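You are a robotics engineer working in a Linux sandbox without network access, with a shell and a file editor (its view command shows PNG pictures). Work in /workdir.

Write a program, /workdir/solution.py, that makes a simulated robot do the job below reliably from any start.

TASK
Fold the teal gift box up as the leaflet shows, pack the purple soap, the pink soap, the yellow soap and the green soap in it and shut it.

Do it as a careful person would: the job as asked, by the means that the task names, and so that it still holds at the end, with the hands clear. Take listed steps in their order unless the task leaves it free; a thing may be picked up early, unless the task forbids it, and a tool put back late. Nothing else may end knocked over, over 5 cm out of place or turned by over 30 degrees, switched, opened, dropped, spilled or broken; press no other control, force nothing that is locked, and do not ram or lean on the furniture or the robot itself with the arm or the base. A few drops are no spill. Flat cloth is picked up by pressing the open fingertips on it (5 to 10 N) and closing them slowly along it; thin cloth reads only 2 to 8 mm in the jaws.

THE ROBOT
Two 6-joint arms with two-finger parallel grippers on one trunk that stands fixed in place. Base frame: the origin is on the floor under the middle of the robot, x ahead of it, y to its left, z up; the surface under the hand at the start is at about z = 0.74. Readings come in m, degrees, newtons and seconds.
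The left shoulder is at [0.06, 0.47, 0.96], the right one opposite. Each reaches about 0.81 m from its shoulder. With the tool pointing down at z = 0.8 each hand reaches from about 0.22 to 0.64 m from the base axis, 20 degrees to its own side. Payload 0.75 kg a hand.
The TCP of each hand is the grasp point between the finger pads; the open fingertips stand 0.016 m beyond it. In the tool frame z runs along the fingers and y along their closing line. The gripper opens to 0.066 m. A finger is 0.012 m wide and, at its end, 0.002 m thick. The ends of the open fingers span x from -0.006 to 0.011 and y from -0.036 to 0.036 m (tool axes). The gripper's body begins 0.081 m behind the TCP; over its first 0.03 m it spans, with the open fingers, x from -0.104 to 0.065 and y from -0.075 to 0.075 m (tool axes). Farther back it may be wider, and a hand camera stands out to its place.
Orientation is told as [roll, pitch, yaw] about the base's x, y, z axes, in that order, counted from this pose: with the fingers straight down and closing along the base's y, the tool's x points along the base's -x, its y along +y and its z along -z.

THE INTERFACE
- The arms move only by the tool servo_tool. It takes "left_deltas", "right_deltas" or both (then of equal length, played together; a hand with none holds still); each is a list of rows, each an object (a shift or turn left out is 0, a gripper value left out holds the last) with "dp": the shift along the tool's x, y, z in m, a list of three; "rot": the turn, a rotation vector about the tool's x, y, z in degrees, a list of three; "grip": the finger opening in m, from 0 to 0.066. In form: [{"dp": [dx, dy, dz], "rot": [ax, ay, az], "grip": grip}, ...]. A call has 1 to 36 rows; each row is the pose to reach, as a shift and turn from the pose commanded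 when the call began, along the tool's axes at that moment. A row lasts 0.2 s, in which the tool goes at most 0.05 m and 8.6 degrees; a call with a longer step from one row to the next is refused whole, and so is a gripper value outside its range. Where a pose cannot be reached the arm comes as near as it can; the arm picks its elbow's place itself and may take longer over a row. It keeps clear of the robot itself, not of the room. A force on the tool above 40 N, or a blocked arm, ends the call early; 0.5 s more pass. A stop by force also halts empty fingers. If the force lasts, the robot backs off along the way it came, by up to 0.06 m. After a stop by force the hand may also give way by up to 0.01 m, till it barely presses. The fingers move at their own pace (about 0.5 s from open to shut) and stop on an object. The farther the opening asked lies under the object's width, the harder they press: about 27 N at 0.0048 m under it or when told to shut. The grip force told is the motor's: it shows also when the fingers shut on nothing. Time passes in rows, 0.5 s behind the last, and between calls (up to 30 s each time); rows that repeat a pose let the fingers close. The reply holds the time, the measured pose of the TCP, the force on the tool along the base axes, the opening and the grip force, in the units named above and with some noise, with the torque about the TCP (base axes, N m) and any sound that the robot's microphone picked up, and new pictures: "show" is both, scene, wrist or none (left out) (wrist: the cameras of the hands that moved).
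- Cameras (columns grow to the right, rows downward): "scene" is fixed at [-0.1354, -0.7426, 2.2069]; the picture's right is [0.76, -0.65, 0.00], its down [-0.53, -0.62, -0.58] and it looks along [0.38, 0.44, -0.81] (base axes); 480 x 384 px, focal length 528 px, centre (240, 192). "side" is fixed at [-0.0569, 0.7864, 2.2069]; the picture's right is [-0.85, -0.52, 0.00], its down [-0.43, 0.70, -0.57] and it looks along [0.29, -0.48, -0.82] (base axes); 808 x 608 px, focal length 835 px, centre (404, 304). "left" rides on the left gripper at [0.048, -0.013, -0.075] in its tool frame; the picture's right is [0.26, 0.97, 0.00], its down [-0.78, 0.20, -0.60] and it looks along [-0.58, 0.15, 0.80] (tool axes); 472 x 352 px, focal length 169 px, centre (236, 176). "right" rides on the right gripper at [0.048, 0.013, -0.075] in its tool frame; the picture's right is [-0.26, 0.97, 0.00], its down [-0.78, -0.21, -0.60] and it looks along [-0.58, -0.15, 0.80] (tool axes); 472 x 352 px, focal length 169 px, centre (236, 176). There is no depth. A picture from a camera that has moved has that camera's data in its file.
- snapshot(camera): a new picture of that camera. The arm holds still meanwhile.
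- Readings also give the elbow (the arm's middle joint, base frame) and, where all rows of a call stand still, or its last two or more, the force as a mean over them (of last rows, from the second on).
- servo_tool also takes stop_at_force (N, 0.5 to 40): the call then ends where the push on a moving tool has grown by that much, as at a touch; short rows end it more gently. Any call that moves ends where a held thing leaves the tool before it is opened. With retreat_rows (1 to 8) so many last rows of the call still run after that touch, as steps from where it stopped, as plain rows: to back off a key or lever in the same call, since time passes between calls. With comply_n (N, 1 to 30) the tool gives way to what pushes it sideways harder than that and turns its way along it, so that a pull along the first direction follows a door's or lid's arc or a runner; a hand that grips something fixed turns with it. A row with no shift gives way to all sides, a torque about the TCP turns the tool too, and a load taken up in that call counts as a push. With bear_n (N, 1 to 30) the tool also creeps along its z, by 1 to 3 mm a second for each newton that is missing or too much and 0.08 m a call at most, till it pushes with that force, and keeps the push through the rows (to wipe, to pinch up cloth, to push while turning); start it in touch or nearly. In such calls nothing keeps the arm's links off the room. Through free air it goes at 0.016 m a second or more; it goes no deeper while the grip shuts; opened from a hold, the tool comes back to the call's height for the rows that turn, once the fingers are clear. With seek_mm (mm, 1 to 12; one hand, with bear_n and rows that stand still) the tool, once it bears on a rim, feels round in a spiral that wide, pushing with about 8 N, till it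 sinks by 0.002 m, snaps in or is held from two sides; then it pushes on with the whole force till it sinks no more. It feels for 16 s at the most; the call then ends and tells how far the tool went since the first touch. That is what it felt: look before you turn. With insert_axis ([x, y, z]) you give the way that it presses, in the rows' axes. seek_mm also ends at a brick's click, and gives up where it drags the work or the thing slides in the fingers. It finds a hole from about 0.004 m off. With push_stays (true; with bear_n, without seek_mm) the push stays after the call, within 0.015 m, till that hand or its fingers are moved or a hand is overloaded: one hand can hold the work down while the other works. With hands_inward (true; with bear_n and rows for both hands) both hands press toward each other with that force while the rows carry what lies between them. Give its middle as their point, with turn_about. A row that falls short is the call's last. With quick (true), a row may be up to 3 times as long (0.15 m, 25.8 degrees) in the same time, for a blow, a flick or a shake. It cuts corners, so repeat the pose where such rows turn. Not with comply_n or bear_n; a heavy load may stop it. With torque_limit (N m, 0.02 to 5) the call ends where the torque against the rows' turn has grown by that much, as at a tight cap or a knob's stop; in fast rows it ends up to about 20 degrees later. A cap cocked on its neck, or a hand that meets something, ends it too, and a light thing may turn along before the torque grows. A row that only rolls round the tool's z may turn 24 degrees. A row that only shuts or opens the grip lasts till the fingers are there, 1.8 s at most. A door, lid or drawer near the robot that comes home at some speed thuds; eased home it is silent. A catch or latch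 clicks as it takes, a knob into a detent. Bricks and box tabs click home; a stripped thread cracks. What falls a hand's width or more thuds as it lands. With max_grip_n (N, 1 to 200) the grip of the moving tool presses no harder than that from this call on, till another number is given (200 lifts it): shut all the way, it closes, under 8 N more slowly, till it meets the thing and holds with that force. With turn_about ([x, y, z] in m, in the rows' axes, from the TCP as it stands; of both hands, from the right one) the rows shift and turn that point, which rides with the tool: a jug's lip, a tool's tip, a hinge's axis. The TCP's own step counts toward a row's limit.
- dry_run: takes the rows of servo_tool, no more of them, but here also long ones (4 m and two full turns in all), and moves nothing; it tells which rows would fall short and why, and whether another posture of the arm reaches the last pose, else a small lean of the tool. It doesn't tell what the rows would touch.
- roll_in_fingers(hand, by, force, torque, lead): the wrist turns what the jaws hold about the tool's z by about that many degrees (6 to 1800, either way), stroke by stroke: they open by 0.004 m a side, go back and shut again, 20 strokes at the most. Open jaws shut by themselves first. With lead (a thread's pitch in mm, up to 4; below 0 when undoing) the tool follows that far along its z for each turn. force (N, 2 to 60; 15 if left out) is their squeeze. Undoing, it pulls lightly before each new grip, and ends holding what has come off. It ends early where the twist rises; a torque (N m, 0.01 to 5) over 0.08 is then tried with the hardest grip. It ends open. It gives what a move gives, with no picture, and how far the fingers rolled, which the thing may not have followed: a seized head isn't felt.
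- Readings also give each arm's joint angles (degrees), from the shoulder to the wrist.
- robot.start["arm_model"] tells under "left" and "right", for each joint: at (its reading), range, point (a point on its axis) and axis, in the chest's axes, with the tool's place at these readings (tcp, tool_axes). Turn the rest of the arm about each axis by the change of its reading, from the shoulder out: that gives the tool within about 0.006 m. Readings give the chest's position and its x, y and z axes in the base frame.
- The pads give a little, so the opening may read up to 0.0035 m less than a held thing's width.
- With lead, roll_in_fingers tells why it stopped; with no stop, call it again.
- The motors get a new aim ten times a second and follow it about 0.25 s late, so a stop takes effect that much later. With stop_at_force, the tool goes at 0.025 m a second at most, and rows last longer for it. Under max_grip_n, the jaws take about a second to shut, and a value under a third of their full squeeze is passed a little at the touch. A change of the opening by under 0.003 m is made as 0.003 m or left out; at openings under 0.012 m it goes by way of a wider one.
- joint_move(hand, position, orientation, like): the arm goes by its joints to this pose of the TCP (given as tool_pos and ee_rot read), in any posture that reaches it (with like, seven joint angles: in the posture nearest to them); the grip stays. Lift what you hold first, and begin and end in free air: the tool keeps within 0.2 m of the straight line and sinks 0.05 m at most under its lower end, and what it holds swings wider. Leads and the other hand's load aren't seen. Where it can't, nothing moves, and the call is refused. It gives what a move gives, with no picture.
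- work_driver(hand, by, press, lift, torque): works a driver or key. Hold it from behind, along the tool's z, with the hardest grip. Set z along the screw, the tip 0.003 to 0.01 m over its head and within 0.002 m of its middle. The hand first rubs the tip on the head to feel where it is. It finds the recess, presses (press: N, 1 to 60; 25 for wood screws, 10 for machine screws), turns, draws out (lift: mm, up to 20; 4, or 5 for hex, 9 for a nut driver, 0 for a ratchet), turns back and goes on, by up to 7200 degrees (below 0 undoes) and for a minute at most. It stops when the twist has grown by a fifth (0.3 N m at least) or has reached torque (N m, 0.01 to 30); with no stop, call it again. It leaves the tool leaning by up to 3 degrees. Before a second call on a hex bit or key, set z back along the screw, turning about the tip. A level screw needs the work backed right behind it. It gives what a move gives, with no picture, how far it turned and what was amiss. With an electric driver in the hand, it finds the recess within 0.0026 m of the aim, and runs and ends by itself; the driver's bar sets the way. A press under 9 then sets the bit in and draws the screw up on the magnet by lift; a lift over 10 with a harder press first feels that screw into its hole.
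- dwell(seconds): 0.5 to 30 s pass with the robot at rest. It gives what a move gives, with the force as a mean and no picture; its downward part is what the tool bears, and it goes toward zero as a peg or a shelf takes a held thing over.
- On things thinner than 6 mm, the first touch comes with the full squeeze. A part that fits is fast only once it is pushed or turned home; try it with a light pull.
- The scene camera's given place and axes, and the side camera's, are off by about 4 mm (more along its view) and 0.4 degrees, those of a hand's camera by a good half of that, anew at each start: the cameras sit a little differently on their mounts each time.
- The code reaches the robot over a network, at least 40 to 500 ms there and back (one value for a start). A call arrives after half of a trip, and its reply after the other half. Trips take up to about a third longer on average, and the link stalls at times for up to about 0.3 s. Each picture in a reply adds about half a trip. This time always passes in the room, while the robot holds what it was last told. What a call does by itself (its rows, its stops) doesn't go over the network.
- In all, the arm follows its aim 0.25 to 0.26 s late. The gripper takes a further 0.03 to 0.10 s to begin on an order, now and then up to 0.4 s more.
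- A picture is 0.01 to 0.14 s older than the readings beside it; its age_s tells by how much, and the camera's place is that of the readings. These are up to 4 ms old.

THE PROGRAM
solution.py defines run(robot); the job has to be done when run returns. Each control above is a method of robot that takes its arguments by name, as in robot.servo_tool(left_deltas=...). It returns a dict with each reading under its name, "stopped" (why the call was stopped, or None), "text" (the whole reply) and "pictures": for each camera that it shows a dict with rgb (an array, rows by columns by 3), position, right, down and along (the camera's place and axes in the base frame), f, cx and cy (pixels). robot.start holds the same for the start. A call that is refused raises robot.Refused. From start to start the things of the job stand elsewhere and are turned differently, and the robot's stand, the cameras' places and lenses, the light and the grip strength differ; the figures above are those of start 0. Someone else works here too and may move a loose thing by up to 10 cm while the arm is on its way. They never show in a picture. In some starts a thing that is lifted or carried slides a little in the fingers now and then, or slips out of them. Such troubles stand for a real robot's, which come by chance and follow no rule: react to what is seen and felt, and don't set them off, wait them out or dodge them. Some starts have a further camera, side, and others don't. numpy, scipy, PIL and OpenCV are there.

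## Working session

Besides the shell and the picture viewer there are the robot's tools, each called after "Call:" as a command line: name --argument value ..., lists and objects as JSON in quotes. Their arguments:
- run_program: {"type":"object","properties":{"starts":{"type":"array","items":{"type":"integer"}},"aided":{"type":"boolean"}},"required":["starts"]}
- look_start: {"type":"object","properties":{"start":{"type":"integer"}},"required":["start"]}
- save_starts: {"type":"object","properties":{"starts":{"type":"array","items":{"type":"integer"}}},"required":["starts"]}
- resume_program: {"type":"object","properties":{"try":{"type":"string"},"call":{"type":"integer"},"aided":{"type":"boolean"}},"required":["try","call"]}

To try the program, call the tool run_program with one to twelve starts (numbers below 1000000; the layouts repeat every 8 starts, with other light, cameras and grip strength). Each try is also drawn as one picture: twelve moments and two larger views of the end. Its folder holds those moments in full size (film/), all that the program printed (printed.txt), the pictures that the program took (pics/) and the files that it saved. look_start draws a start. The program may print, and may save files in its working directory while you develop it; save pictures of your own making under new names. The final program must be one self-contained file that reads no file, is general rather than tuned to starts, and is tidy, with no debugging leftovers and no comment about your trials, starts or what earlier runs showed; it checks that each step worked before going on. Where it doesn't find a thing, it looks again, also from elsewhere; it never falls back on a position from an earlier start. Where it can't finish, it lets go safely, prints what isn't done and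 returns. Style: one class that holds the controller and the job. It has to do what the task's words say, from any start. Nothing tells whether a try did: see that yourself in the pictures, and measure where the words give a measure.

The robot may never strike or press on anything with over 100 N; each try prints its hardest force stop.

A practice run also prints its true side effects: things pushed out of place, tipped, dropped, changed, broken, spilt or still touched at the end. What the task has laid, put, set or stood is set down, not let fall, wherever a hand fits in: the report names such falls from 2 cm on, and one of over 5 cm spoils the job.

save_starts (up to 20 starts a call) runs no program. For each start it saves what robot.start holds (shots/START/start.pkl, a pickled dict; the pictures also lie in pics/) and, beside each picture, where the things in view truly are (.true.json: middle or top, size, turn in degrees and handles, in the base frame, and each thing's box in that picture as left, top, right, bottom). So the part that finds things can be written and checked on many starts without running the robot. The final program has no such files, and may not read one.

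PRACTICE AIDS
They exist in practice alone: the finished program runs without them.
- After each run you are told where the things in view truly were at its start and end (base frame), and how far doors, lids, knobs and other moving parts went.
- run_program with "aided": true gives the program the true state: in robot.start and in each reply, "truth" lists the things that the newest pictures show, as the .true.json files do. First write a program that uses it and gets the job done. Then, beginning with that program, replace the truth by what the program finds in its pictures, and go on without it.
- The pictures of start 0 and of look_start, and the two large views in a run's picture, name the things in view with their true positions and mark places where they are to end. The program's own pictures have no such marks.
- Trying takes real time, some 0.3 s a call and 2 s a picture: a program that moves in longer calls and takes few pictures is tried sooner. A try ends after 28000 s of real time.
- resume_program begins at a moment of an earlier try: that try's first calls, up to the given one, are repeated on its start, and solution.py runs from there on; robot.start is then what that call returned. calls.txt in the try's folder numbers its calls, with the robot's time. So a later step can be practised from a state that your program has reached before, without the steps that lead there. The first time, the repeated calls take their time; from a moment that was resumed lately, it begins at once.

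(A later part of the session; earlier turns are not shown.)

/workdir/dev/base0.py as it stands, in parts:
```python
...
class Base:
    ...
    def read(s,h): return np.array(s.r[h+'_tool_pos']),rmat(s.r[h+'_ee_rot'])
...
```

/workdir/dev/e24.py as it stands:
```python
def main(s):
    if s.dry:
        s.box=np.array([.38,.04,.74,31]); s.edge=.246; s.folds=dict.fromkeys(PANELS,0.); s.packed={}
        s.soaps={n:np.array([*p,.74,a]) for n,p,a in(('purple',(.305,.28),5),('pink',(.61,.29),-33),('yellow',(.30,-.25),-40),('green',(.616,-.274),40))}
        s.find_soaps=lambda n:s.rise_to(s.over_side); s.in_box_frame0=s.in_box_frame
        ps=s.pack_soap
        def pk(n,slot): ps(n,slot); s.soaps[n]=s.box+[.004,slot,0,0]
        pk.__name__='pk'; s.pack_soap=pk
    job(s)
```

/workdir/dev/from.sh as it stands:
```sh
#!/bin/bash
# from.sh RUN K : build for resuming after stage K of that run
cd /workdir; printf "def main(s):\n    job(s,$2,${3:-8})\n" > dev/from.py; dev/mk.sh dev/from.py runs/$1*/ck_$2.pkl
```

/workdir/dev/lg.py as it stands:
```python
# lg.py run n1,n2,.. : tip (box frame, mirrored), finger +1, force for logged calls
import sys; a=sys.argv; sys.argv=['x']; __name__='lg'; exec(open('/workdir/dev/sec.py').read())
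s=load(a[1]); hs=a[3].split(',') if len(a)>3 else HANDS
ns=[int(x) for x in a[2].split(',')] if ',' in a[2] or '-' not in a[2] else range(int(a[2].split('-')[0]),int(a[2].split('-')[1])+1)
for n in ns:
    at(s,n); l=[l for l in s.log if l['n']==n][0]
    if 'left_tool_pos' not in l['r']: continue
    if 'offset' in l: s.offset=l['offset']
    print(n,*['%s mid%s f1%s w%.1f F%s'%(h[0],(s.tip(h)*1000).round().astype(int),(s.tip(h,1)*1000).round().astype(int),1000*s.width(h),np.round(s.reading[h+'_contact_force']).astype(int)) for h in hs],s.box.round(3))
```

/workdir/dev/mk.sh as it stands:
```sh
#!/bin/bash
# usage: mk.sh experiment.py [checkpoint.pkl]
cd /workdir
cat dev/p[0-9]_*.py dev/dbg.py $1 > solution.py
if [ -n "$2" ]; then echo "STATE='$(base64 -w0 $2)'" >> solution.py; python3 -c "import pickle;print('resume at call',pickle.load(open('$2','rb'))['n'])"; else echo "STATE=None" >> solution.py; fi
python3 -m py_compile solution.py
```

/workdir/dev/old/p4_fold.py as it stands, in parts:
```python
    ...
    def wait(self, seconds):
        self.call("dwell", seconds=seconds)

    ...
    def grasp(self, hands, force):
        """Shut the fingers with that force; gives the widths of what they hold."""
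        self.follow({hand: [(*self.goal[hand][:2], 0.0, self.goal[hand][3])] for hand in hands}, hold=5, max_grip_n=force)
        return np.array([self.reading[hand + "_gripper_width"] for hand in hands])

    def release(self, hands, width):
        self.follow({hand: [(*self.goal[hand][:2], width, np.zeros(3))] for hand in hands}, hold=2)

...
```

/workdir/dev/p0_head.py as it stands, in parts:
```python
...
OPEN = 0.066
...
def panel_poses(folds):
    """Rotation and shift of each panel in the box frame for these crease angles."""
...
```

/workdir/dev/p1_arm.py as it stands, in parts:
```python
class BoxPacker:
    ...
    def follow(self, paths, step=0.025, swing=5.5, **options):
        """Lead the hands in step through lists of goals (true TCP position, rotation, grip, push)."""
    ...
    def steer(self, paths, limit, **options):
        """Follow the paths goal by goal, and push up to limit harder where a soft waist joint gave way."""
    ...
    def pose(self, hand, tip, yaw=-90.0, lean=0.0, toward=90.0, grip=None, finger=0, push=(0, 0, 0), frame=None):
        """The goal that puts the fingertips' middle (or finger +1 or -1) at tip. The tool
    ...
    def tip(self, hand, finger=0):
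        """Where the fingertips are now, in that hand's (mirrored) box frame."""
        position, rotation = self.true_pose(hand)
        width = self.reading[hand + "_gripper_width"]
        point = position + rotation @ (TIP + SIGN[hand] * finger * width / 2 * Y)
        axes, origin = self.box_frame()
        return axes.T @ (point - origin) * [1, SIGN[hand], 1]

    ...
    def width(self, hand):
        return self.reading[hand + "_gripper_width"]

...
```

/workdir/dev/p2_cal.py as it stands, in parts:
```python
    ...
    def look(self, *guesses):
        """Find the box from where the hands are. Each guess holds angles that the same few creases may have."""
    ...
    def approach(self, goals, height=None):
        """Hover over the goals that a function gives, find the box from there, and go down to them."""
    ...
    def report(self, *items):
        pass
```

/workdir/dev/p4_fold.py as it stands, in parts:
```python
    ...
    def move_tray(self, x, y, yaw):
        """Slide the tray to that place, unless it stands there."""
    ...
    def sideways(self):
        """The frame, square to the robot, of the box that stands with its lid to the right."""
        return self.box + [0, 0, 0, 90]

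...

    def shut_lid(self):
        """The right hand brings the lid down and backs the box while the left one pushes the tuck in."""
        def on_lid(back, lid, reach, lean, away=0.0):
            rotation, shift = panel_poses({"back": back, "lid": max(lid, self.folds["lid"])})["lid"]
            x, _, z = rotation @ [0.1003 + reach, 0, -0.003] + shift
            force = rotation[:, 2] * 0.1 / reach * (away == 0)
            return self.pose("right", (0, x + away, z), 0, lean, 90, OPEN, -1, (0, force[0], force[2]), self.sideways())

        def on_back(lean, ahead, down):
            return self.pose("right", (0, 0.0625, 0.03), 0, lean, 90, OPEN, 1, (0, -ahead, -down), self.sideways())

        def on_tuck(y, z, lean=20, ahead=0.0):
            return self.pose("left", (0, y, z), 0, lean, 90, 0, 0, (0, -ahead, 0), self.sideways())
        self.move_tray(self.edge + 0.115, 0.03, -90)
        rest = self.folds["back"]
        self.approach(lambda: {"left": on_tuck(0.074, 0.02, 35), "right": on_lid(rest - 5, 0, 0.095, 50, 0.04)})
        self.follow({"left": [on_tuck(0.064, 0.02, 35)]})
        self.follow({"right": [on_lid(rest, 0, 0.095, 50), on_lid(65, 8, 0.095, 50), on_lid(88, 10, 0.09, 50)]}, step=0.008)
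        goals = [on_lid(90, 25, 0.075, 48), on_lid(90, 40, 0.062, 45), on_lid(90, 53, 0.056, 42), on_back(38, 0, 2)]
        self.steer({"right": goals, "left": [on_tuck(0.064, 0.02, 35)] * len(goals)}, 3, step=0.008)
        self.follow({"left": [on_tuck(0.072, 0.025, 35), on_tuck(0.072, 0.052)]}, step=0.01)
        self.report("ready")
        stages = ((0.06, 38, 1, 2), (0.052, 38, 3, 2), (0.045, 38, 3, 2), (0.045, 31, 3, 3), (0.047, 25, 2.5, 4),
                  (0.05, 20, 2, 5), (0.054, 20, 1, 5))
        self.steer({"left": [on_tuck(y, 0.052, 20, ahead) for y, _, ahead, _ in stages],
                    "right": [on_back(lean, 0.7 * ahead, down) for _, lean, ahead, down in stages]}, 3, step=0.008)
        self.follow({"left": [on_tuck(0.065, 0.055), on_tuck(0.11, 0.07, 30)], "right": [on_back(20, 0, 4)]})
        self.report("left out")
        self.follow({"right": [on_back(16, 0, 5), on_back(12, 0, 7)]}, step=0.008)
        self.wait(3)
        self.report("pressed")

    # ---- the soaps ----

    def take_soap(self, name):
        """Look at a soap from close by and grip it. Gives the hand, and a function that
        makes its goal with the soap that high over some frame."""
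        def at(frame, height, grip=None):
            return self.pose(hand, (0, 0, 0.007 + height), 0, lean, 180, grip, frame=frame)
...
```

Call:
resume_program --try "059_start4" --call 278 --aided true

```text
start 4: the program ran to its end; ended at 1092 s after 156 calls; force stops 0; side effects: none; picture: runs/061_start4/film.png
truly, at the start (base frame, m): teal gift box middle [0.387, 0.028, 0.741], turned -59.0 degrees; purple soap middle [0.434, 0.323, 0.749], turned -83.0 degrees; teal gift box inside top [0.388, 0.029, 0.743], turned -59.0 degrees; pink soap middle [0.551, 0.316, 0.749], turned -103.0 degrees; yellow soap middle [0.508, -0.168, 0.749], turned -112.0 degrees; green soap middle [0.603, -0.264, 0.749], turned -54.0 degrees; teal gift box right front ear middle [0.386, -0.127, 0.741], turned to 0.0 degrees (shut 90.0, open 0.0); teal gift box front wall middle [0.319, -0.014, 0.741], turned to -0.0 degrees (shut 90.0, open 0.0); teal gift box wall top middle [0.298, -0.026, 0.741], turned to -0.0 degrees (shut 90.0, open 0.0); teal gift box inner wall middle [0.278, -0.038, 0.741], turned to -0.0 degrees (shut 90.0, open 0.0); teal gift box right side middle [0.456, -0.085, 0.741], turned to 0.0 degrees (shut 90.0, open 0.0); teal gift box right back ear middle [0.523, -0.043, 0.741], turned to 0.0 degrees (shut 90.0, open 0.0); teal gift box back wall middle [0.455, 0.07, 0.741], turned to -0.0 degrees (shut 90.0, open 0.0); teal gift box left side middle [0.318, 0.141, 0.741], turned to 0.0 degrees (shut 90.0, open 0.0); teal gift box left back ear middle [0.385, 0.182, 0.741], turned to 0.0 degrees (shut 90.0, open 0.0); teal gift box left front ear middle [0.249, 0.098, 0.741], turned to -0.0 degrees (shut 90.0, open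 0.0)
truly, at the end (base frame, m): teal gift box middle [0.374, 0.058, 0.741], turned -178.0 degrees; purple soap middle [0.448, 0.057, 0.752], turned -180.0 degrees; teal gift box inside top [0.374, 0.057, 0.743], turned -178.0 degrees; pink soap middle [0.4, 0.051, 0.752], turned -178.0 degrees; green soap middle [0.35, 0.051, 0.752], turned -178.0 degrees; teal gift box wall top middle [0.372, 0.114, 0.783], turned to 85.8 degrees (shut 90.0, open 0.0); teal gift box front wall middle [0.372, 0.118, 0.762], turned to 89.3 degrees (shut 90.0, open 0.0); teal gift box inner wall middle [0.372, 0.111, 0.763], turned to 93.2 degrees (shut 90.0, open 0.0); teal gift box lid flap middle [0.372, 0.106, 0.762], turned to 84.5 degrees (shut 90.0, open 0.0); teal gift box lid middle [0.374, 0.051, 0.78], turned to 95.0 degrees (shut 90.0, open 0.0); teal gift box left lid wing middle [0.479, 0.057, 0.766], turned to 99.1 degrees (shut 90.0, open 0.0); teal gift box left side middle [0.485, 0.063, 0.762], turned to 89.5 degrees (shut 90.0, open 0.0); teal gift box right lid wing middle [0.269, 0.049, 0.766], turned to 97.2 degrees (shut 90.0, open 0.0); teal gift box right side middle [0.262, 0.054, 0.762], turned to 89.5 degrees (shut 90.0, open 0.0); teal gift box back wall middle [0.376, -0.002, 0.762], turned to 87.1 degrees (shut 90.0, open 0.0); teal gift box left back ear middle [0.464, 0.006, 0.762], turned to 89.3 degrees (shut 90.0, open 0.0)
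truly, parts that move: teal gift box right front ear turns from 90 (shut) to 0 (open) degrees: 0 at the start, 0 to 0 on the way, 0 at the end; teal gift box front wall turns from 90 (shut) to 0 (open) degrees: -0 at the start, -0 to 90.2 on the way, 89.3 at the end; teal gift box wall top turns from 90 (shut) to 0 (open) degrees: -0 at the start, -0 to 89.6 on the way, 85.8 at the end; teal gift box inner wall turns from 90 (shut) to 0 (open) degrees: -0 at the start, -0 to 93.5 on the way, 93.2 at the end; teal gift box right side turns from 90 (shut) to 0 (open) degrees: 0 at the start, 0 to 89.6 on the way, 89.5 at the end; teal gift box right back ear turns from 90 (shut) to 0 (open) degrees: 0 at the start, 0 to 98.3 on the way, 89.3 at the end; teal gift box back wall turns from 90 (shut) to 0 (open) degrees: -0 at the start, -1.1 to 90.7 on the way, 87.1 at the end; teal gift box left side turns from 90 (shut) to 0 (open) degrees: 0 at the start, 0 to 89.6 on the way, 89.5 at the end
SUMMARY done 9 calls 434 back=87 front=89 inner=93 lbe=89 lfe=90 ls=90 lw=99 lid=95 rbe=89 rfe=90 rs=90 rw=97 top=86 tuck=84
```

```bash
cd /workdir && cut -c1-170 runs/061_start4/out.txt
```

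```text
281 app:take_tray a0.96 n499 mv [-3 -1  0] err [-1.1 -0.9  0.3] 
287 app:get_under a0.98 n219 mv [-1  1  0] err [-2.8  2.2  0.5] 
289 tipped | inner=91 tuck=68 | ([0.385, 0.092, 0.751], -89.0, 9) | err L [ 0 -1  1] R [1 1 0] Ft 0.3 0.2
297 back up | back=91 lbe=90 lid=12 | ([0.388, 0.093, 0.741], -89.0, 0) | err L [-1 -2  1] R [1 0 0] Ft 0.2 -0.5
302 ins:fold a0.98 n431 mv [ 5  0 -1] err [-1.4  0.  -0.5] back=44~0(47.3)
== ck 7 call 302 t 796.8
305 app:take_tray a0.98 n467 mv [ 0 -3  0] err [-1.5 -3.1 -0.5] 
312 ins:move_tray a0.92 n567 mv [1 1 0] err [-1.5  0.5  0.3] 
318 purple 0.61 [0.438  0.3155 0.7389 6.    ] err [ 6 -1 -1]
323 pac:attempt a0.97 n298 mv [-1 -1  0] err [-2.5 -0.1  0.1] 
328 packed | back=46 lbe=86 lid=0 top=87 | ([0.355, 0.009, 0.741], 0.0, 0) | err L [-1  0 -2] R [-1 -2 -4] Ft -0.1 -0.2
331 ins:pack a0.97 n558 mv [-1  3  0] err [-2.2  0.8 -0.1] 
331 purple 0.58 [0.354  0.0754 0.7389 0.    ] err [0 2 0]
331 in box purple [-0.0009 -0.0008]
333 yellow 0.66 [ 0.495  -0.247   0.7389 -1.5   ] err [-3  1 -2]
338 pac:attempt a0.97 n320 mv [3 0 0] err [ 0.4  1.1 -0. ] 
343 packed |  | ([0.355, 0.007, 0.741], 1.0, 0) | err L [-3  2 -5] R [ 2  0 -1] Ft 0.1 -0.0
346 ins:pack a0.88 n564 mv [-2 -3  0] err [-1.6  0.6 -0.1] 
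346 yellow 0.55 [ 0.36   -0.0712  0.7389  1.125 ] err [-1  0  0]
346 in box yellow [0.0054 0.0008]
348 pink 0.66 [  0.5545   0.3055   0.7389 -14.25  ] err [ 6 -4 -1]
353 pac:attempt a0.91 n305 mv [1 0 0] err [-0.6  0.9 -0.3] 
358 packed |  | ([0.355, 0.007, 0.741], 1.0, 0) | err L [-1  1 -2] R [-3 -1 -3] Ft -0.0 -0.1
361 ins:pack a0.86 n572 mv [-1  0  0] err [-1.8  0.  -0. ] 
361 pink 0.59 [ 0.3578  0.0263  0.7389 -1.5   ] err [-1 -1 -2]
361 in box pink [0.0031 0.0006]
363 green 0.64 [ 0.5975 -0.2705  0.7389 36.    ] err [-3  0  0]
368 pac:attempt a0.88 n312 mv [1 1 0] err [-1.  1. -0.] 
373 packed |  | ([0.355, 0.007, 0.741], 1.0, 0) | err L [-3  1  2] R [ 2  0 -2] Ft 0.2 -0.0
376 ins:pack a0.87 n564 mv [-1 -1  0] err [-2.1  0.1 -0.2] 
376 green 0.52 [ 0.3575 -0.0225  0.7389 -1.5   ] err [ 0  1 -2]
376 in box green [0.0032 0.0009]
== ck 8 call 376 t 969.7
379 app:take_tray a0.91 n482 mv [ 0 -1  0] err [-1.6 -0.4 -0.1] 
386 ins:move_tray a0.91 n530 mv [8 1 1] err [2.4 0.8 0.1] 
389 app:shut_lid a0.90 n433 mv [-2 -1 -1] err [ 0.2  0.  -0.4] 
393 steer | back=91 inner=93 lbe=90 lid=12 rbe=90 | ([0.369, 0.037, 0.749], -88.0, 8) | err L [2 1 0] R [3 0 1] Ft -0.4 -1.1
394 steer | lid=30 | ([0.37, 0.037, 0.748], -88.0, 6) | err L [2 2 0] R [ 4 -2  1] Ft -0.7 -1.4
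395 steer | lid=44 | ([0.369, 0.038, 0.744], -88.0, 2) | err L [2 1 0] R [ 3 -2  1] Ft -1.0 -1.9
396 steer | lid=57 | ([0.369, 0.04, 0.741], -88.0, 0) | err L [ 1  2 -1] R [ 4 -3 -1] Ft -1.2 -1.9
397 ready | lid=54 | ([0.364, 0.047, 0.741], -89.0, 0) | err L [ 0  2 -2] R [-2  2  0] Ft -0.4 -0.7
398 steer | lid=51 tuck=86 | ([0.367, 0.049, 0.741], -89.0, 0) | err L [ 3  7 -2] R [1 2 2] Ft -2.1 -0.2
399 steer | tuck=119 | ([0.367, 0.049, 0.741], -89.0, 0) | err L [-3 -3  0] R [1 3 2] Ft -2.5 -0.7
400 steer | tuck=123 | ([0.368, 0.049, 0.741], -89.0, 0) | err L [-2  1  0] R [2 2 2] Ft -2.4 -0.6
401 steer |  | ([0.371, 0.049, 0.741], -88.0, 0) | err L [ 0  3 -2] R [ 6 -1  8] Ft -2.8 -1.4
402 steer | lid=57 tuck=118 | ([0.372, 0.05, 0.741], -88.0, 0) | err L [ 1  7 -6] R [ 7 -1 11] Ft -3.2 -2.1
403 steer | lid=61 tuck=113 | ([0.373, 0.05, 0.741], -88.0, 0) | err L [ 0  8 -9] R [ 8  0 13] Ft -3.9 -2.8
404 steer | lid=64 tuck=110 | ([0.373, 0.05, 0.741], -88.0, 0) | err L [ -2   6 -10] R [ 7  0 11] Ft -3.7 -3.0
405 left out | lid=74 tuck=72 | ([0.373, 0.05, 0.741], -88.0, 0) | err L [ 0  0 -1] R [6 0 3] Ft 0.1 -0.4
407 pressed | lid=84 tuck=40 | ([0.373, 0.051, 0.741], -88.0, 0) | err L [0 0 0] R [ 6 -1  4] Ft 0.1 -0.4
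410 ins:fold a0.91 n383 mv [ 5 18  0] err [ 1.4  1.4 -0.1] back=56~1(51.7) lid=43~2(48.0) tuck=63~1(57.6)
413 app:shut_lid a0.90 n349 mv [-5 -8  0] err [-3.8 -7.  -0.2] 
417 steer | back=70 lbe=88 lid=62 rbe=88 tuck=58 | ([0.372, 0.051, 0.741], -88.0, 0) | err L [1 1 0] R [0 6 9] Ft -0.3 0.0
418 steer |  | ([0.372, 0.05, 0.741], -88.0, 0) | err L [2 1 0] R [1 2 5] Ft -0.5 0.0
419 steer | back=73 lbe=92 rbe=94 rw=98 | ([0.376, 0.052, 0.741], -87.0, 0) | err L [ 3  2 -1] R [ 5  5 12] Ft -1.0 -0.0
420 steer | back=81 lbe=89 lid=65 rbe=98 | ([0.376, 0.052, 0.741], -87.0, 0) | err L [ 3  2 -1] R [6 0 5] Ft -1.4 0.1
421 ready | rbe=96 | ([0.376, 0.051, 0.741], -87.0, 0) | err L [ 0  1 -1] R [6 0 3] Ft -0.2 0.1
422 steer | rbe=94 tuck=63 | ([0.376, 0.051, 0.741], -87.0, 0) | err L [ 0  2 -1] R [5 0 2] Ft -0.9 -0.9
423 steer | rbe=89 tuck=91 | ([0.374, 0.053, 0.741], -87.0, 0) | err L [-3 -1  0] R [5 1 4] Ft -1.7 -2.1
424 steer | tuck=102 | ([0.374, 0.054, 0.741], -87.0, 0) | err L [-2  0 -1] R [5 1 4] Ft -1.5 -2.4
425 steer | back=90 lid=58 tuck=112 | ([0.374, 0.054, 0.741], -87.0, 0) | err L [-2  2 -4] R [ 4  3 10] Ft -1.3 -2.5
426 steer | tuck=115 | ([0.375, 0.059, 0.741], -88.0, 0) | err L [-1  4 -7] R [ 4  6 14] Ft -1.2 -2.3
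427 steer | lid=60 tuck=112 | ([0.375, 0.061, 0.741], -88.0, 0) | err L [ -1   6 -10] R [ 3  8 18] Ft -1.6 -1.8
428 steer | back=85 lid=78 tuck=104 | ([0.375, 0.06, 0.741], -88.0, 0) | err L [-1  2 -5] R [2 5 7] Ft -1.4 -1.1
429 left out | lid=81 tuck=91 | ([0.374, 0.059, 0.741], -88.0, 0) | err L [ 0  0 -1] R [1 3 4] Ft 0.1 0.2
431 pressed | back=87 lid=95 tuck=84 | ([0.374, 0.058, 0.741], -88.0, 0) | err L [0 0 0] R [ 0  1 -1] Ft -0.0 0.2
434 ins:fold a0.91 n820 mv [ 8 13  1] err [ 2.4  0.8 -0.1] back=83~1(87.1) lid=93~1(95.0) tuck=96~9(84.5)
== ck 9 call 434 t 1090.9
SUMMARY done 9 calls 434 back=87 front=89 inner=93 lbe=89 lfe=90 ls=90 lw=99 lid=95 rbe=89 rfe=90 rs=90 rw=97 top=86 tuck=84
```

View /workdir/runs/061_start4/film.png

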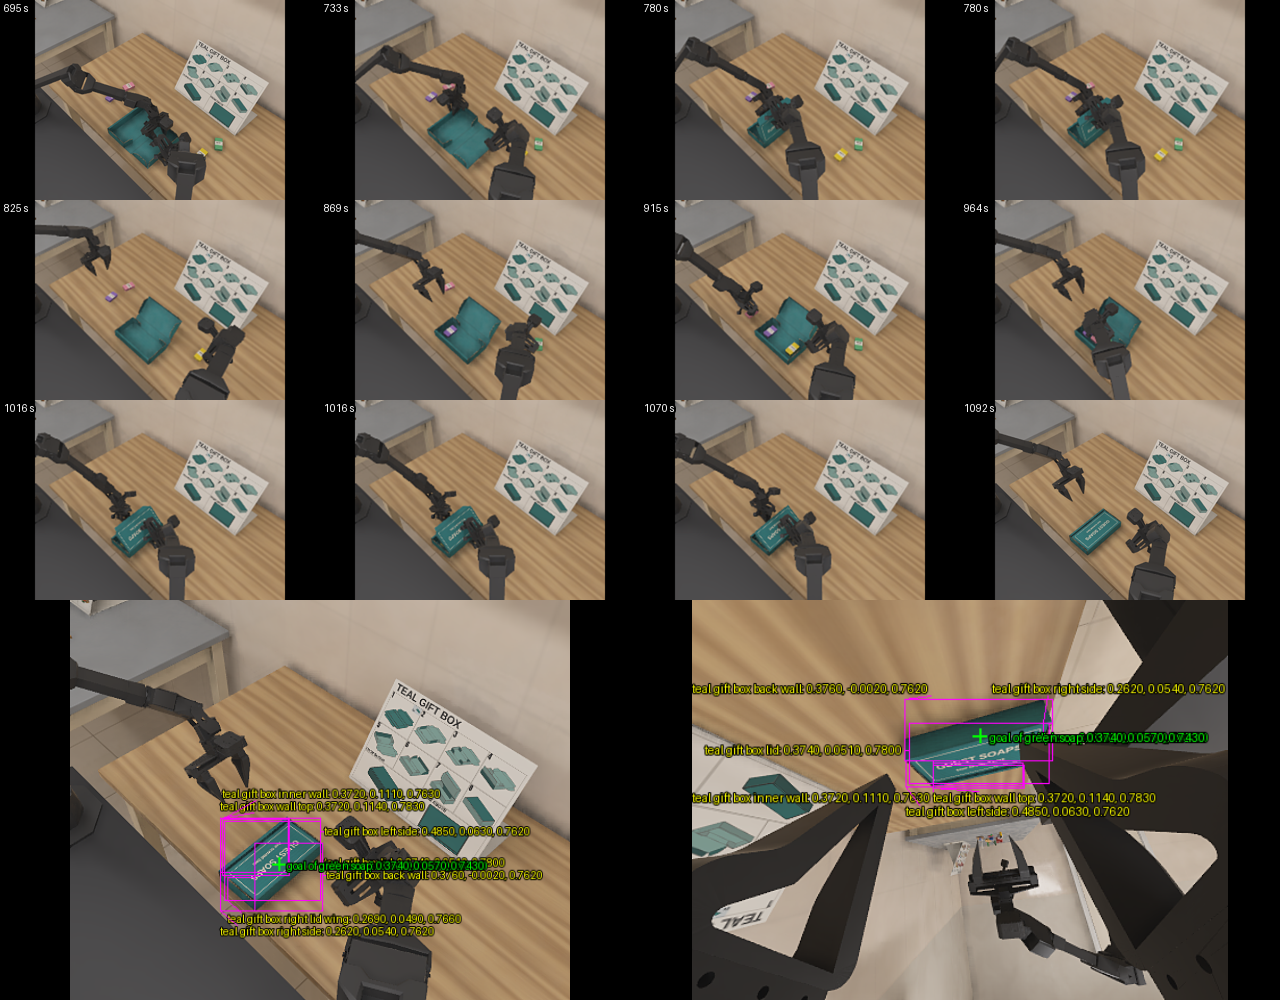

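```bash
cd /workdir; mkdir -p dev/old/v1 && cp dev/p*.py dev/old/v1/; ls runs/061_start4 runs/061_start4/film
```

```text
runs/061_start4:
calls.txt
ck_7.pkl
ck_8.pkl
ck_9.pkl
film
film.png
log.pkl
out.txt
pics
printed.txt
solution.py

runs/061_start4/film:
00_695s.png
01_733s.png
02_780s.png
03_780s.png
04_825s.png
05_869s.png
06_915s.png
07_964s.png
08_1016s.png
09_1016s.png
10_1070s.png
11_1092s.png
```

```bash
cd /workdir && sed -i 's/K=2400/K=int(sys.argv[5]) if len(sys.argv)>5 else 2400/' dev/sec.py && python3 dev/sec.py 061 397,399,401,403,404,405 0 0.01 && python3 dev/lg.py 061 396-406
```

```text
396 l mid[-62   2  19] f1[-62   2  19] w0.0 F[-6  7  3] r mid[44 -3 49] f1[70 -3 29] w65.7 F[ -7 -13   6] [  0.367   0.034   0.739 -88.82 ]
397 l mid[-63   4  50] f1[-63   4  50] w0.0 F[ 0 -1 -9] r mid[45 -3 50] f1[71 -4 30] w66.0 F[-5 -7  6] [  0.362   0.041   0.739 -89.791]
398 l mid[-54   5  50] f1[-54   5  50] w0.0 F[-9 12  0] r mid[47 -4 52] f1[73 -4 32] w66.0 F[-6 -8  7] [  0.364   0.043   0.739 -89.305]
399 l mid[-36  -2  52] f1[-36  -2  52] w0.0 F[-6 12  3] r mid[47 -4 52] f1[73 -4 32] w66.0 F[ -6 -10   5] [  0.365   0.043   0.739 -89.791]
400 l mid[-33  -1  51] f1[-33  -1  51] w0.0 F[-11  17   4] r mid[48 -4 52] f1[74 -4 32] w65.7 F[ -6 -10   6] [  0.365   0.043   0.739 -89.305]
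401 l mid[-35  -2  50] f1[-35  -2  50] w0.0 F[-8 16  2] r mid[48 -3 55] f1[76 -3 37] w65.7 F[-12 -18  14] [  0.369   0.043   0.739 -88.82 ]
402 l mid[-40  -2  46] f1[-40  -2  46] w0.0 F[12 -1 -9] r mid[47 -3 55] f1[77 -3 41] w65.3 F[-11 -19  17] [  0.37    0.044   0.739 -88.335]
403 l mid[-45  -4  43] f1[-45  -4  43] w0.0 F[ 11   1 -11] r mid[46 -3 54] f1[76 -3 43] w65.0 F[-10 -22  19] [  0.37    0.044   0.739 -88.335]
404 l mid[-46  -5  42] f1[-46  -5  42] w0.0 F[ 13  -2 -14] r mid[46 -3 53] f1[76 -3 41] w65.3 F[ -7 -19  18] [  0.37    0.044   0.739 -88.356]
405 l mid[-96  -3  69] f1[-96  -3  69] w0.0 F[10 -7 -6] r mid[45 -2 44] f1[76 -1 33] w66.0 F[-4 -4  6] [  0.37    0.044   0.739 -88.335]
406 l mid[-96  -3  69] f1[-96  -3  69] w0.0 F[ 9 -6 -6] r mid[46 -1 41] f1[78 -1 34] w66.0 F[ -7 -12  13] [  0.37    0.044   0.739 -88.356]
```

View /tmp/v.png

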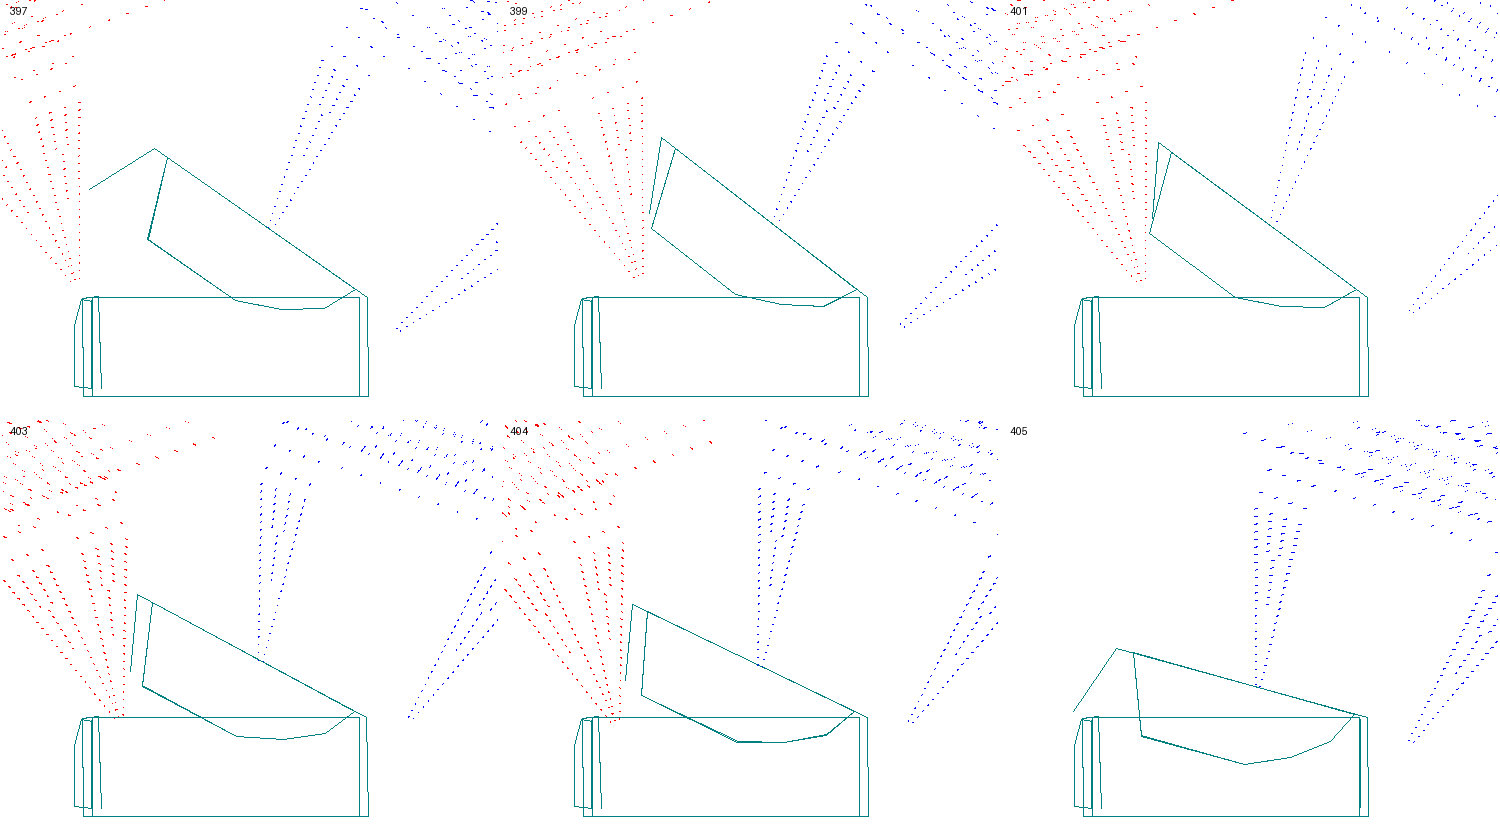

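```bash
cd /workdir && python3 - <<'E'
p='dev/p4_fold.py'; t=open(p).read()
old=t[t.index("    def shut_lid(self):"):t.index("    # ---- the soaps ----")]
new='''    def shut_lid(self):
        """The right hand brings the lid down; the left one bends the tuck in and, from the front wall, guides it."""
        def on_lid(back, lid, reach, lean, away=0.0):
            rotation, shift = panel_poses({"back": back, "lid": max(lid, rest["lid"])})["lid"]
            x, _, z = rotation @ [0.1003 + reach, 0, -0.003] + shift
            force = rotation[:, 2] * 0.1 / reach * (away == 0)
            return self.pose("right", (0, x + away, z), 0, lean, 90, OPEN, -1, (0, force[0], force[2]), self.sideways())

        def on_back(lean, ahead, down):
            return self.pose("right", (0, 0.0625, 0.03), 0, lean, 90, OPEN, 1, (0, -ahead, -down), self.sideways())

        def on_front(y, z, lean=25, grip=0.036, ahead=0.0):
            return self.pose("left", (0, y, z), 0, lean, 90, grip, -1, (0, -ahead, 0), self.sideways())
        self.move_tray(self.edge + 0.115, 0.03, -90)
        rest = dict(self.folds)
        self.approach(lambda: {"left": on_front(0.074, 0.02, 35, 0), "right": on_lid(rest["back"] - 5, 0, 0.095, 50, 0.04)})
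        self.follow({"left": [on_front(0.064, 0.02, 35, 0)]})
        self.follow({"right": [on_lid(rest["back"], 0, 0.095, 50), on_lid(65, 8, 0.095, 50), on_lid(88, 10, 0.09, 50)]}, step=0.008)
        goals = [on_lid(90, 25, 0.075, 48), on_lid(90, 40, 0.062, 45), on_lid(90, 53, 0.056, 42)]
        self.steer({"right": goals, "left": [on_front(0.064, 0.02, 35, 0)] * len(goals)}, 3, step=0.008)
        self.follow({"left": [on_front(0.085, 0.025, 35, 0), on_front(0.08, 0.065)], "right": [on_back(40, 0, 2)]}, step=0.01)
        self.report("ready")
        self.look({"back": 90, "lid": 55})
        self.steer({"left": [on_front(0.06, 0.062), on_front(0.048, 0.055, ahead=1.5), on_front(0.041, 0.05, ahead=1.5),
                             on_front(0.04, 0.04, ahead=1.5)],
                    "right": [on_back(40, ahead, 2) for ahead in (0, 1, 1.5, 1.5)]}, 2, step=0.008)
        self.grasp(["left"], 10, 0.007, 0.022)
        self.report("guide", self.width("left"), self.tip("left", -1))
        self.steer({"right": [on_back(lean, 1.5, down) for lean, down in ((33, 3), (27, 3.5), (22, 4), (20, 5))]}, 2, step=0.008)
        self.release(["left"], self.width("left") + 0.005)
        self.follow({"left": [on_front(0.052, 0.06, grip=None), on_front(0.11, 0.07, grip=None)], "right": [on_back(20, 0, 5)]},
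                    step=0.008)
        self.report("left out")
        self.follow({"right": [on_back(16, 0, 5), on_back(12, 0, 7)]}, step=0.008)
        self.wait(3)
        self.report("pressed")

'''
t=t.replace(old,new)
open(p,'w').write(t)
E
dev/mk.sh dev/e24.py runs/004_start5/ck_cal.pkl && python3 dev/dry.py | tail -9; dev/from.sh 061 8
```

```text
resume at call 8
  !! call 213 rise_to inspect {'left finger/top': 8}
  !! call 218 take_tray move_tray {'left body/left wing': 1}
  !! call 236 take_soap pack_soap {'left j6': 19}
  !! call 277 steer shut_lid {'right body/tuck': 2}
  !! call 278 steer shut_lid {'right body/lid': 1}
  !! call 279 steer shut_lid {'right body/left wing': 2}
  !! call 280 shut_lid attempt {'right body/tuck': 2}
  !! call 294 rise_to inspect {'right finger/lid': 7}
dry: calls 294 time 941
resume at call 376
```

Call:
resume_program --try "061_start4" --call 376 --aided true

```text
start 4: the program ran to its end; ended at 1053 s after 38 calls; force stops 0; side effects: none; picture: runs/062_start4/film.png
truly, at the start (base frame, m): teal gift box middle [0.387, 0.028, 0.741], turned -59.0 degrees; purple soap middle [0.434, 0.323, 0.749], turned -83.0 degrees; teal gift box inside top [0.388, 0.029, 0.743], turned -59.0 degrees; pink soap middle [0.551, 0.316, 0.749], turned -103.0 degrees; yellow soap middle [0.508, -0.168, 0.749], turned -112.0 degrees; green soap middle [0.603, -0.264, 0.749], turned -54.0 degrees; teal gift box right front ear middle [0.386, -0.127, 0.741], turned to 0.0 degrees (shut 90.0, open 0.0); teal gift box front wall middle [0.319, -0.014, 0.741], turned to -0.0 degrees (shut 90.0, open 0.0); teal gift box wall top middle [0.298, -0.026, 0.741], turned to -0.0 degrees (shut 90.0, open 0.0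); teal gift box inner wall middle [0.278, -0.038, 0.741], turned to -0.0 degrees (shut 90.0, open 0.0); teal gift box right side middle [0.456, -0.085, 0.741], turned to 0.0 degrees (shut 90.0, open 0.0); teal gift box right back ear middle [0.523, -0.043, 0.741], turned to 0.0 degrees (shut 90.0, open 0.0); teal gift box back wall middle [0.455, 0.07, 0.741], turned to -0.0 degrees (shut 90.0, open 0.0); teal gift box left side middle [0.318, 0.141, 0.741], turned to 0.0 degrees (shut 90.0, open 0.0); teal gift box left back ear middle [0.385, 0.182, 0.741], turned to 0.0 degrees (shut 90.0, open 0.0); teal gift box left front ear middle [0.249, 0.098, 0.741], turned to -0.0 degrees (shut 90.0, open 0.0)
truly, at the end (base frame, m): teal gift box middle [0.369, 0.048, 0.741], turned -178.0 degrees; purple soap middle [0.443, 0.049, 0.752], turned -180.0 degrees; teal gift box inside top [0.369, 0.046, 0.743], turned -178.0 degrees; pink soap middle [0.395, 0.042, 0.752], turned -178.0 degrees; yellow soap middle [0.296, 0.039, 0.752], turned -178.0 degrees; green soap middle [0.345, 0.041, 0.752], turned -178.0 degrees; teal gift box wall top middle [0.367, 0.104, 0.783], turned to 85.8 degrees (shut 90.0, open 0.0); teal gift box front wall middle [0.367, 0.107, 0.762], turned to 89.3 degrees (shut 90.0, open 0.0); teal gift box inner wall middle [0.367, 0.1, 0.763], turned to 93.2 degrees (shut 90.0, open 0.0); teal gift box lid flap middle [0.368, 0.095, 0.762], turned to 84.4 degrees (shut 90.0, open 0.0); teal gift box lid middle [0.369, 0.041, 0.78], turned to 95.0 degrees (shut 90.0, open 0.0); teal gift box back wall middle [0.371, -0.012, 0.762], turned to 87.1 degrees (shut 90.0, open 0.0); teal gift box left side middle [0.481, 0.052, 0.762], turned to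 89.6 degrees (shut 90.0, open 0.0); teal gift box right lid wing middle [0.265, 0.039, 0.766], turned to 98.9 degrees (shut 90.0, open 0.0); teal gift box right side middle [0.258, 0.044, 0.762], turned to 89.6 degrees (shut 90.0, open 0.0); box leaflet middle [0.809, -0.084, 0.873], turned -93.0 degrees
truly, parts that move: teal gift box right front ear turns from 90 (shut) to 0 (open) degrees: 0 at the start, 0 to 0 on the way, 0 at the end; teal gift box front wall turns from 90 (shut) to 0 (open) degrees: -0 at the start, -0 to 90.2 on the way, 89.3 at the end; teal gift box wall top turns from 90 (shut) to 0 (open) degrees: -0 at the start, -0 to 89.6 on the way, 85.8 at the end; teal gift box inner wall turns from 90 (shut) to 0 (open) degrees: -0 at the start, -0 to 93.7 on the way, 93.2 at the end; teal gift box right side turns from 90 (shut) to 0 (open) degrees: 0 at the start, 0 to 89.6 on the way, 89.6 at the end; teal gift box right back ear turns from 90 (shut) to 0 (open) degrees: 0 at the start, 0 to 90.8 on the way, 90.7 at the end; teal gift box back wall turns from 90 (shut) to 0 (open) degrees: -0 at the start, -1.1 to 90.7 on the way, 87.1 at the end; teal gift box left side turns from 90 (shut) to 0 (open) degrees: 0 at the start, 0 to 89.6 on the way, 89.6 at the end
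SUMMARY done 9 calls 414 back=87 front=89 inner=93 lbe=90 lfe=90 ls=90 lw=100 lid=95 rbe=91 rfe=90 rs=90 rw=99 top=86 tuck=84
```

```bash
cd /workdir && cut -c1-170 runs/062_start4/out.txt
```

```text
379 app:take_tray a0.88 n533 mv [1 0 0] err [-1.1 -0.2 -0.1] 
386 ins:move_tray a0.91 n524 mv [5 1 1] err [2.4 0.4 0. ] 
389 app:shut_lid a0.86 n423 mv [-2 -1  0] err [ 0.1 -0.6 -0.5] 
393 steer | back=91 inner=93 lbe=90 lid=12 rbe=90 | ([0.367, 0.036, 0.749], -88.0, 8) | err L [2 1 0] R [ 3 -1  1] Ft -0.3 -1.2
394 steer | lid=30 | ([0.367, 0.038, 0.748], -88.0, 6) | err L [2 2 0] R [ 3 -1  2] Ft -0.6 -1.6
395 steer | lid=46 | ([0.367, 0.038, 0.743], -89.0, 2) | err L [2 2 0] R [ 2 -1  1] Ft -0.9 -1.8
396 ready | lid=50 | ([0.365, 0.046, 0.741], -89.0, 0) | err L [ 0  0 -1] R [1 2 2] Ft -0.3 0.0
398 shu:attempt a0.96 n184 mv [ 0 10  0] err [ 1.3 -0.1  0.1] back=95~1(90.6) lid=44~2(50.2)
399 steer | tuck=71 | ([0.368, 0.052, 0.741], -89.0, 0) | err L [ 1  3 -1] R [ 3 -2  2] Ft -0.5 -0.5
400 steer | tuck=99 | ([0.369, 0.053, 0.741], -89.0, 0) | err L [ 2  4 -3] R [ 4 -1  2] Ft -2.1 -1.5
401 steer | tuck=116 | ([0.369, 0.054, 0.741], -89.0, 0) | err L [1 2 0] R [4 0 3] Ft -2.4 -2.3
402 steer | lid=54 tuck=129 | ([0.365, 0.054, 0.741], -88.0, 0) | err L [-3 -3  2] R [0 2 1] Ft -1.8 -2.2
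403 guide 0.0139 [-0.0467 -0.0035  0.0348]
404 steer | lid=65 tuck=105 | ([0.365, 0.044, 0.741], -88.0, 0) | err L [-3 -3  0] R [-1  1  2] Ft -1.5 -0.7
405 steer | lid=73 | ([0.365, 0.044, 0.741], -88.0, 0) | err L [-3 -3  0] R [0 1 1] Ft -1.5 -0.4
406 steer |  | ([0.367, 0.045, 0.741], -88.0, 0) | err L [-2 -3 -1] R [2 0 5] Ft -1.9 -0.6
407 steer |  | ([0.367, 0.045, 0.741], -88.0, 0) | err L [-1 -2 -1] R [3 0 7] Ft -2.0 -0.8
409 left out | back=86 lid=86 tuck=91 | ([0.369, 0.048, 0.741], -88.0, 0) | err L [-2 -1 -1] R [ 4 -1  0] Ft 0.6 -0.2
411 pressed | back=88 lid=95 tuck=85 | ([0.369, 0.048, 0.741], -88.0, 0) | err L [-3  0  0] R [ 4 -2 -2] Ft 0.6 -0.2
414 ins:fold a0.97 n809 mv [4 2 0] err [ 1.8  0.3 -0.6] back=85~1(87.1) lid=91~1(95.0) tuck=95~9(84.4)
== ck 9 call 414 t 1052.2
SUMMARY done 9 calls 414 back=87 front=89 inner=93 lbe=90 lfe=90 ls=90 lw=100 lid=95 rbe=91 rfe=90 rs=90 rw=99 top=86 tuck=84
```

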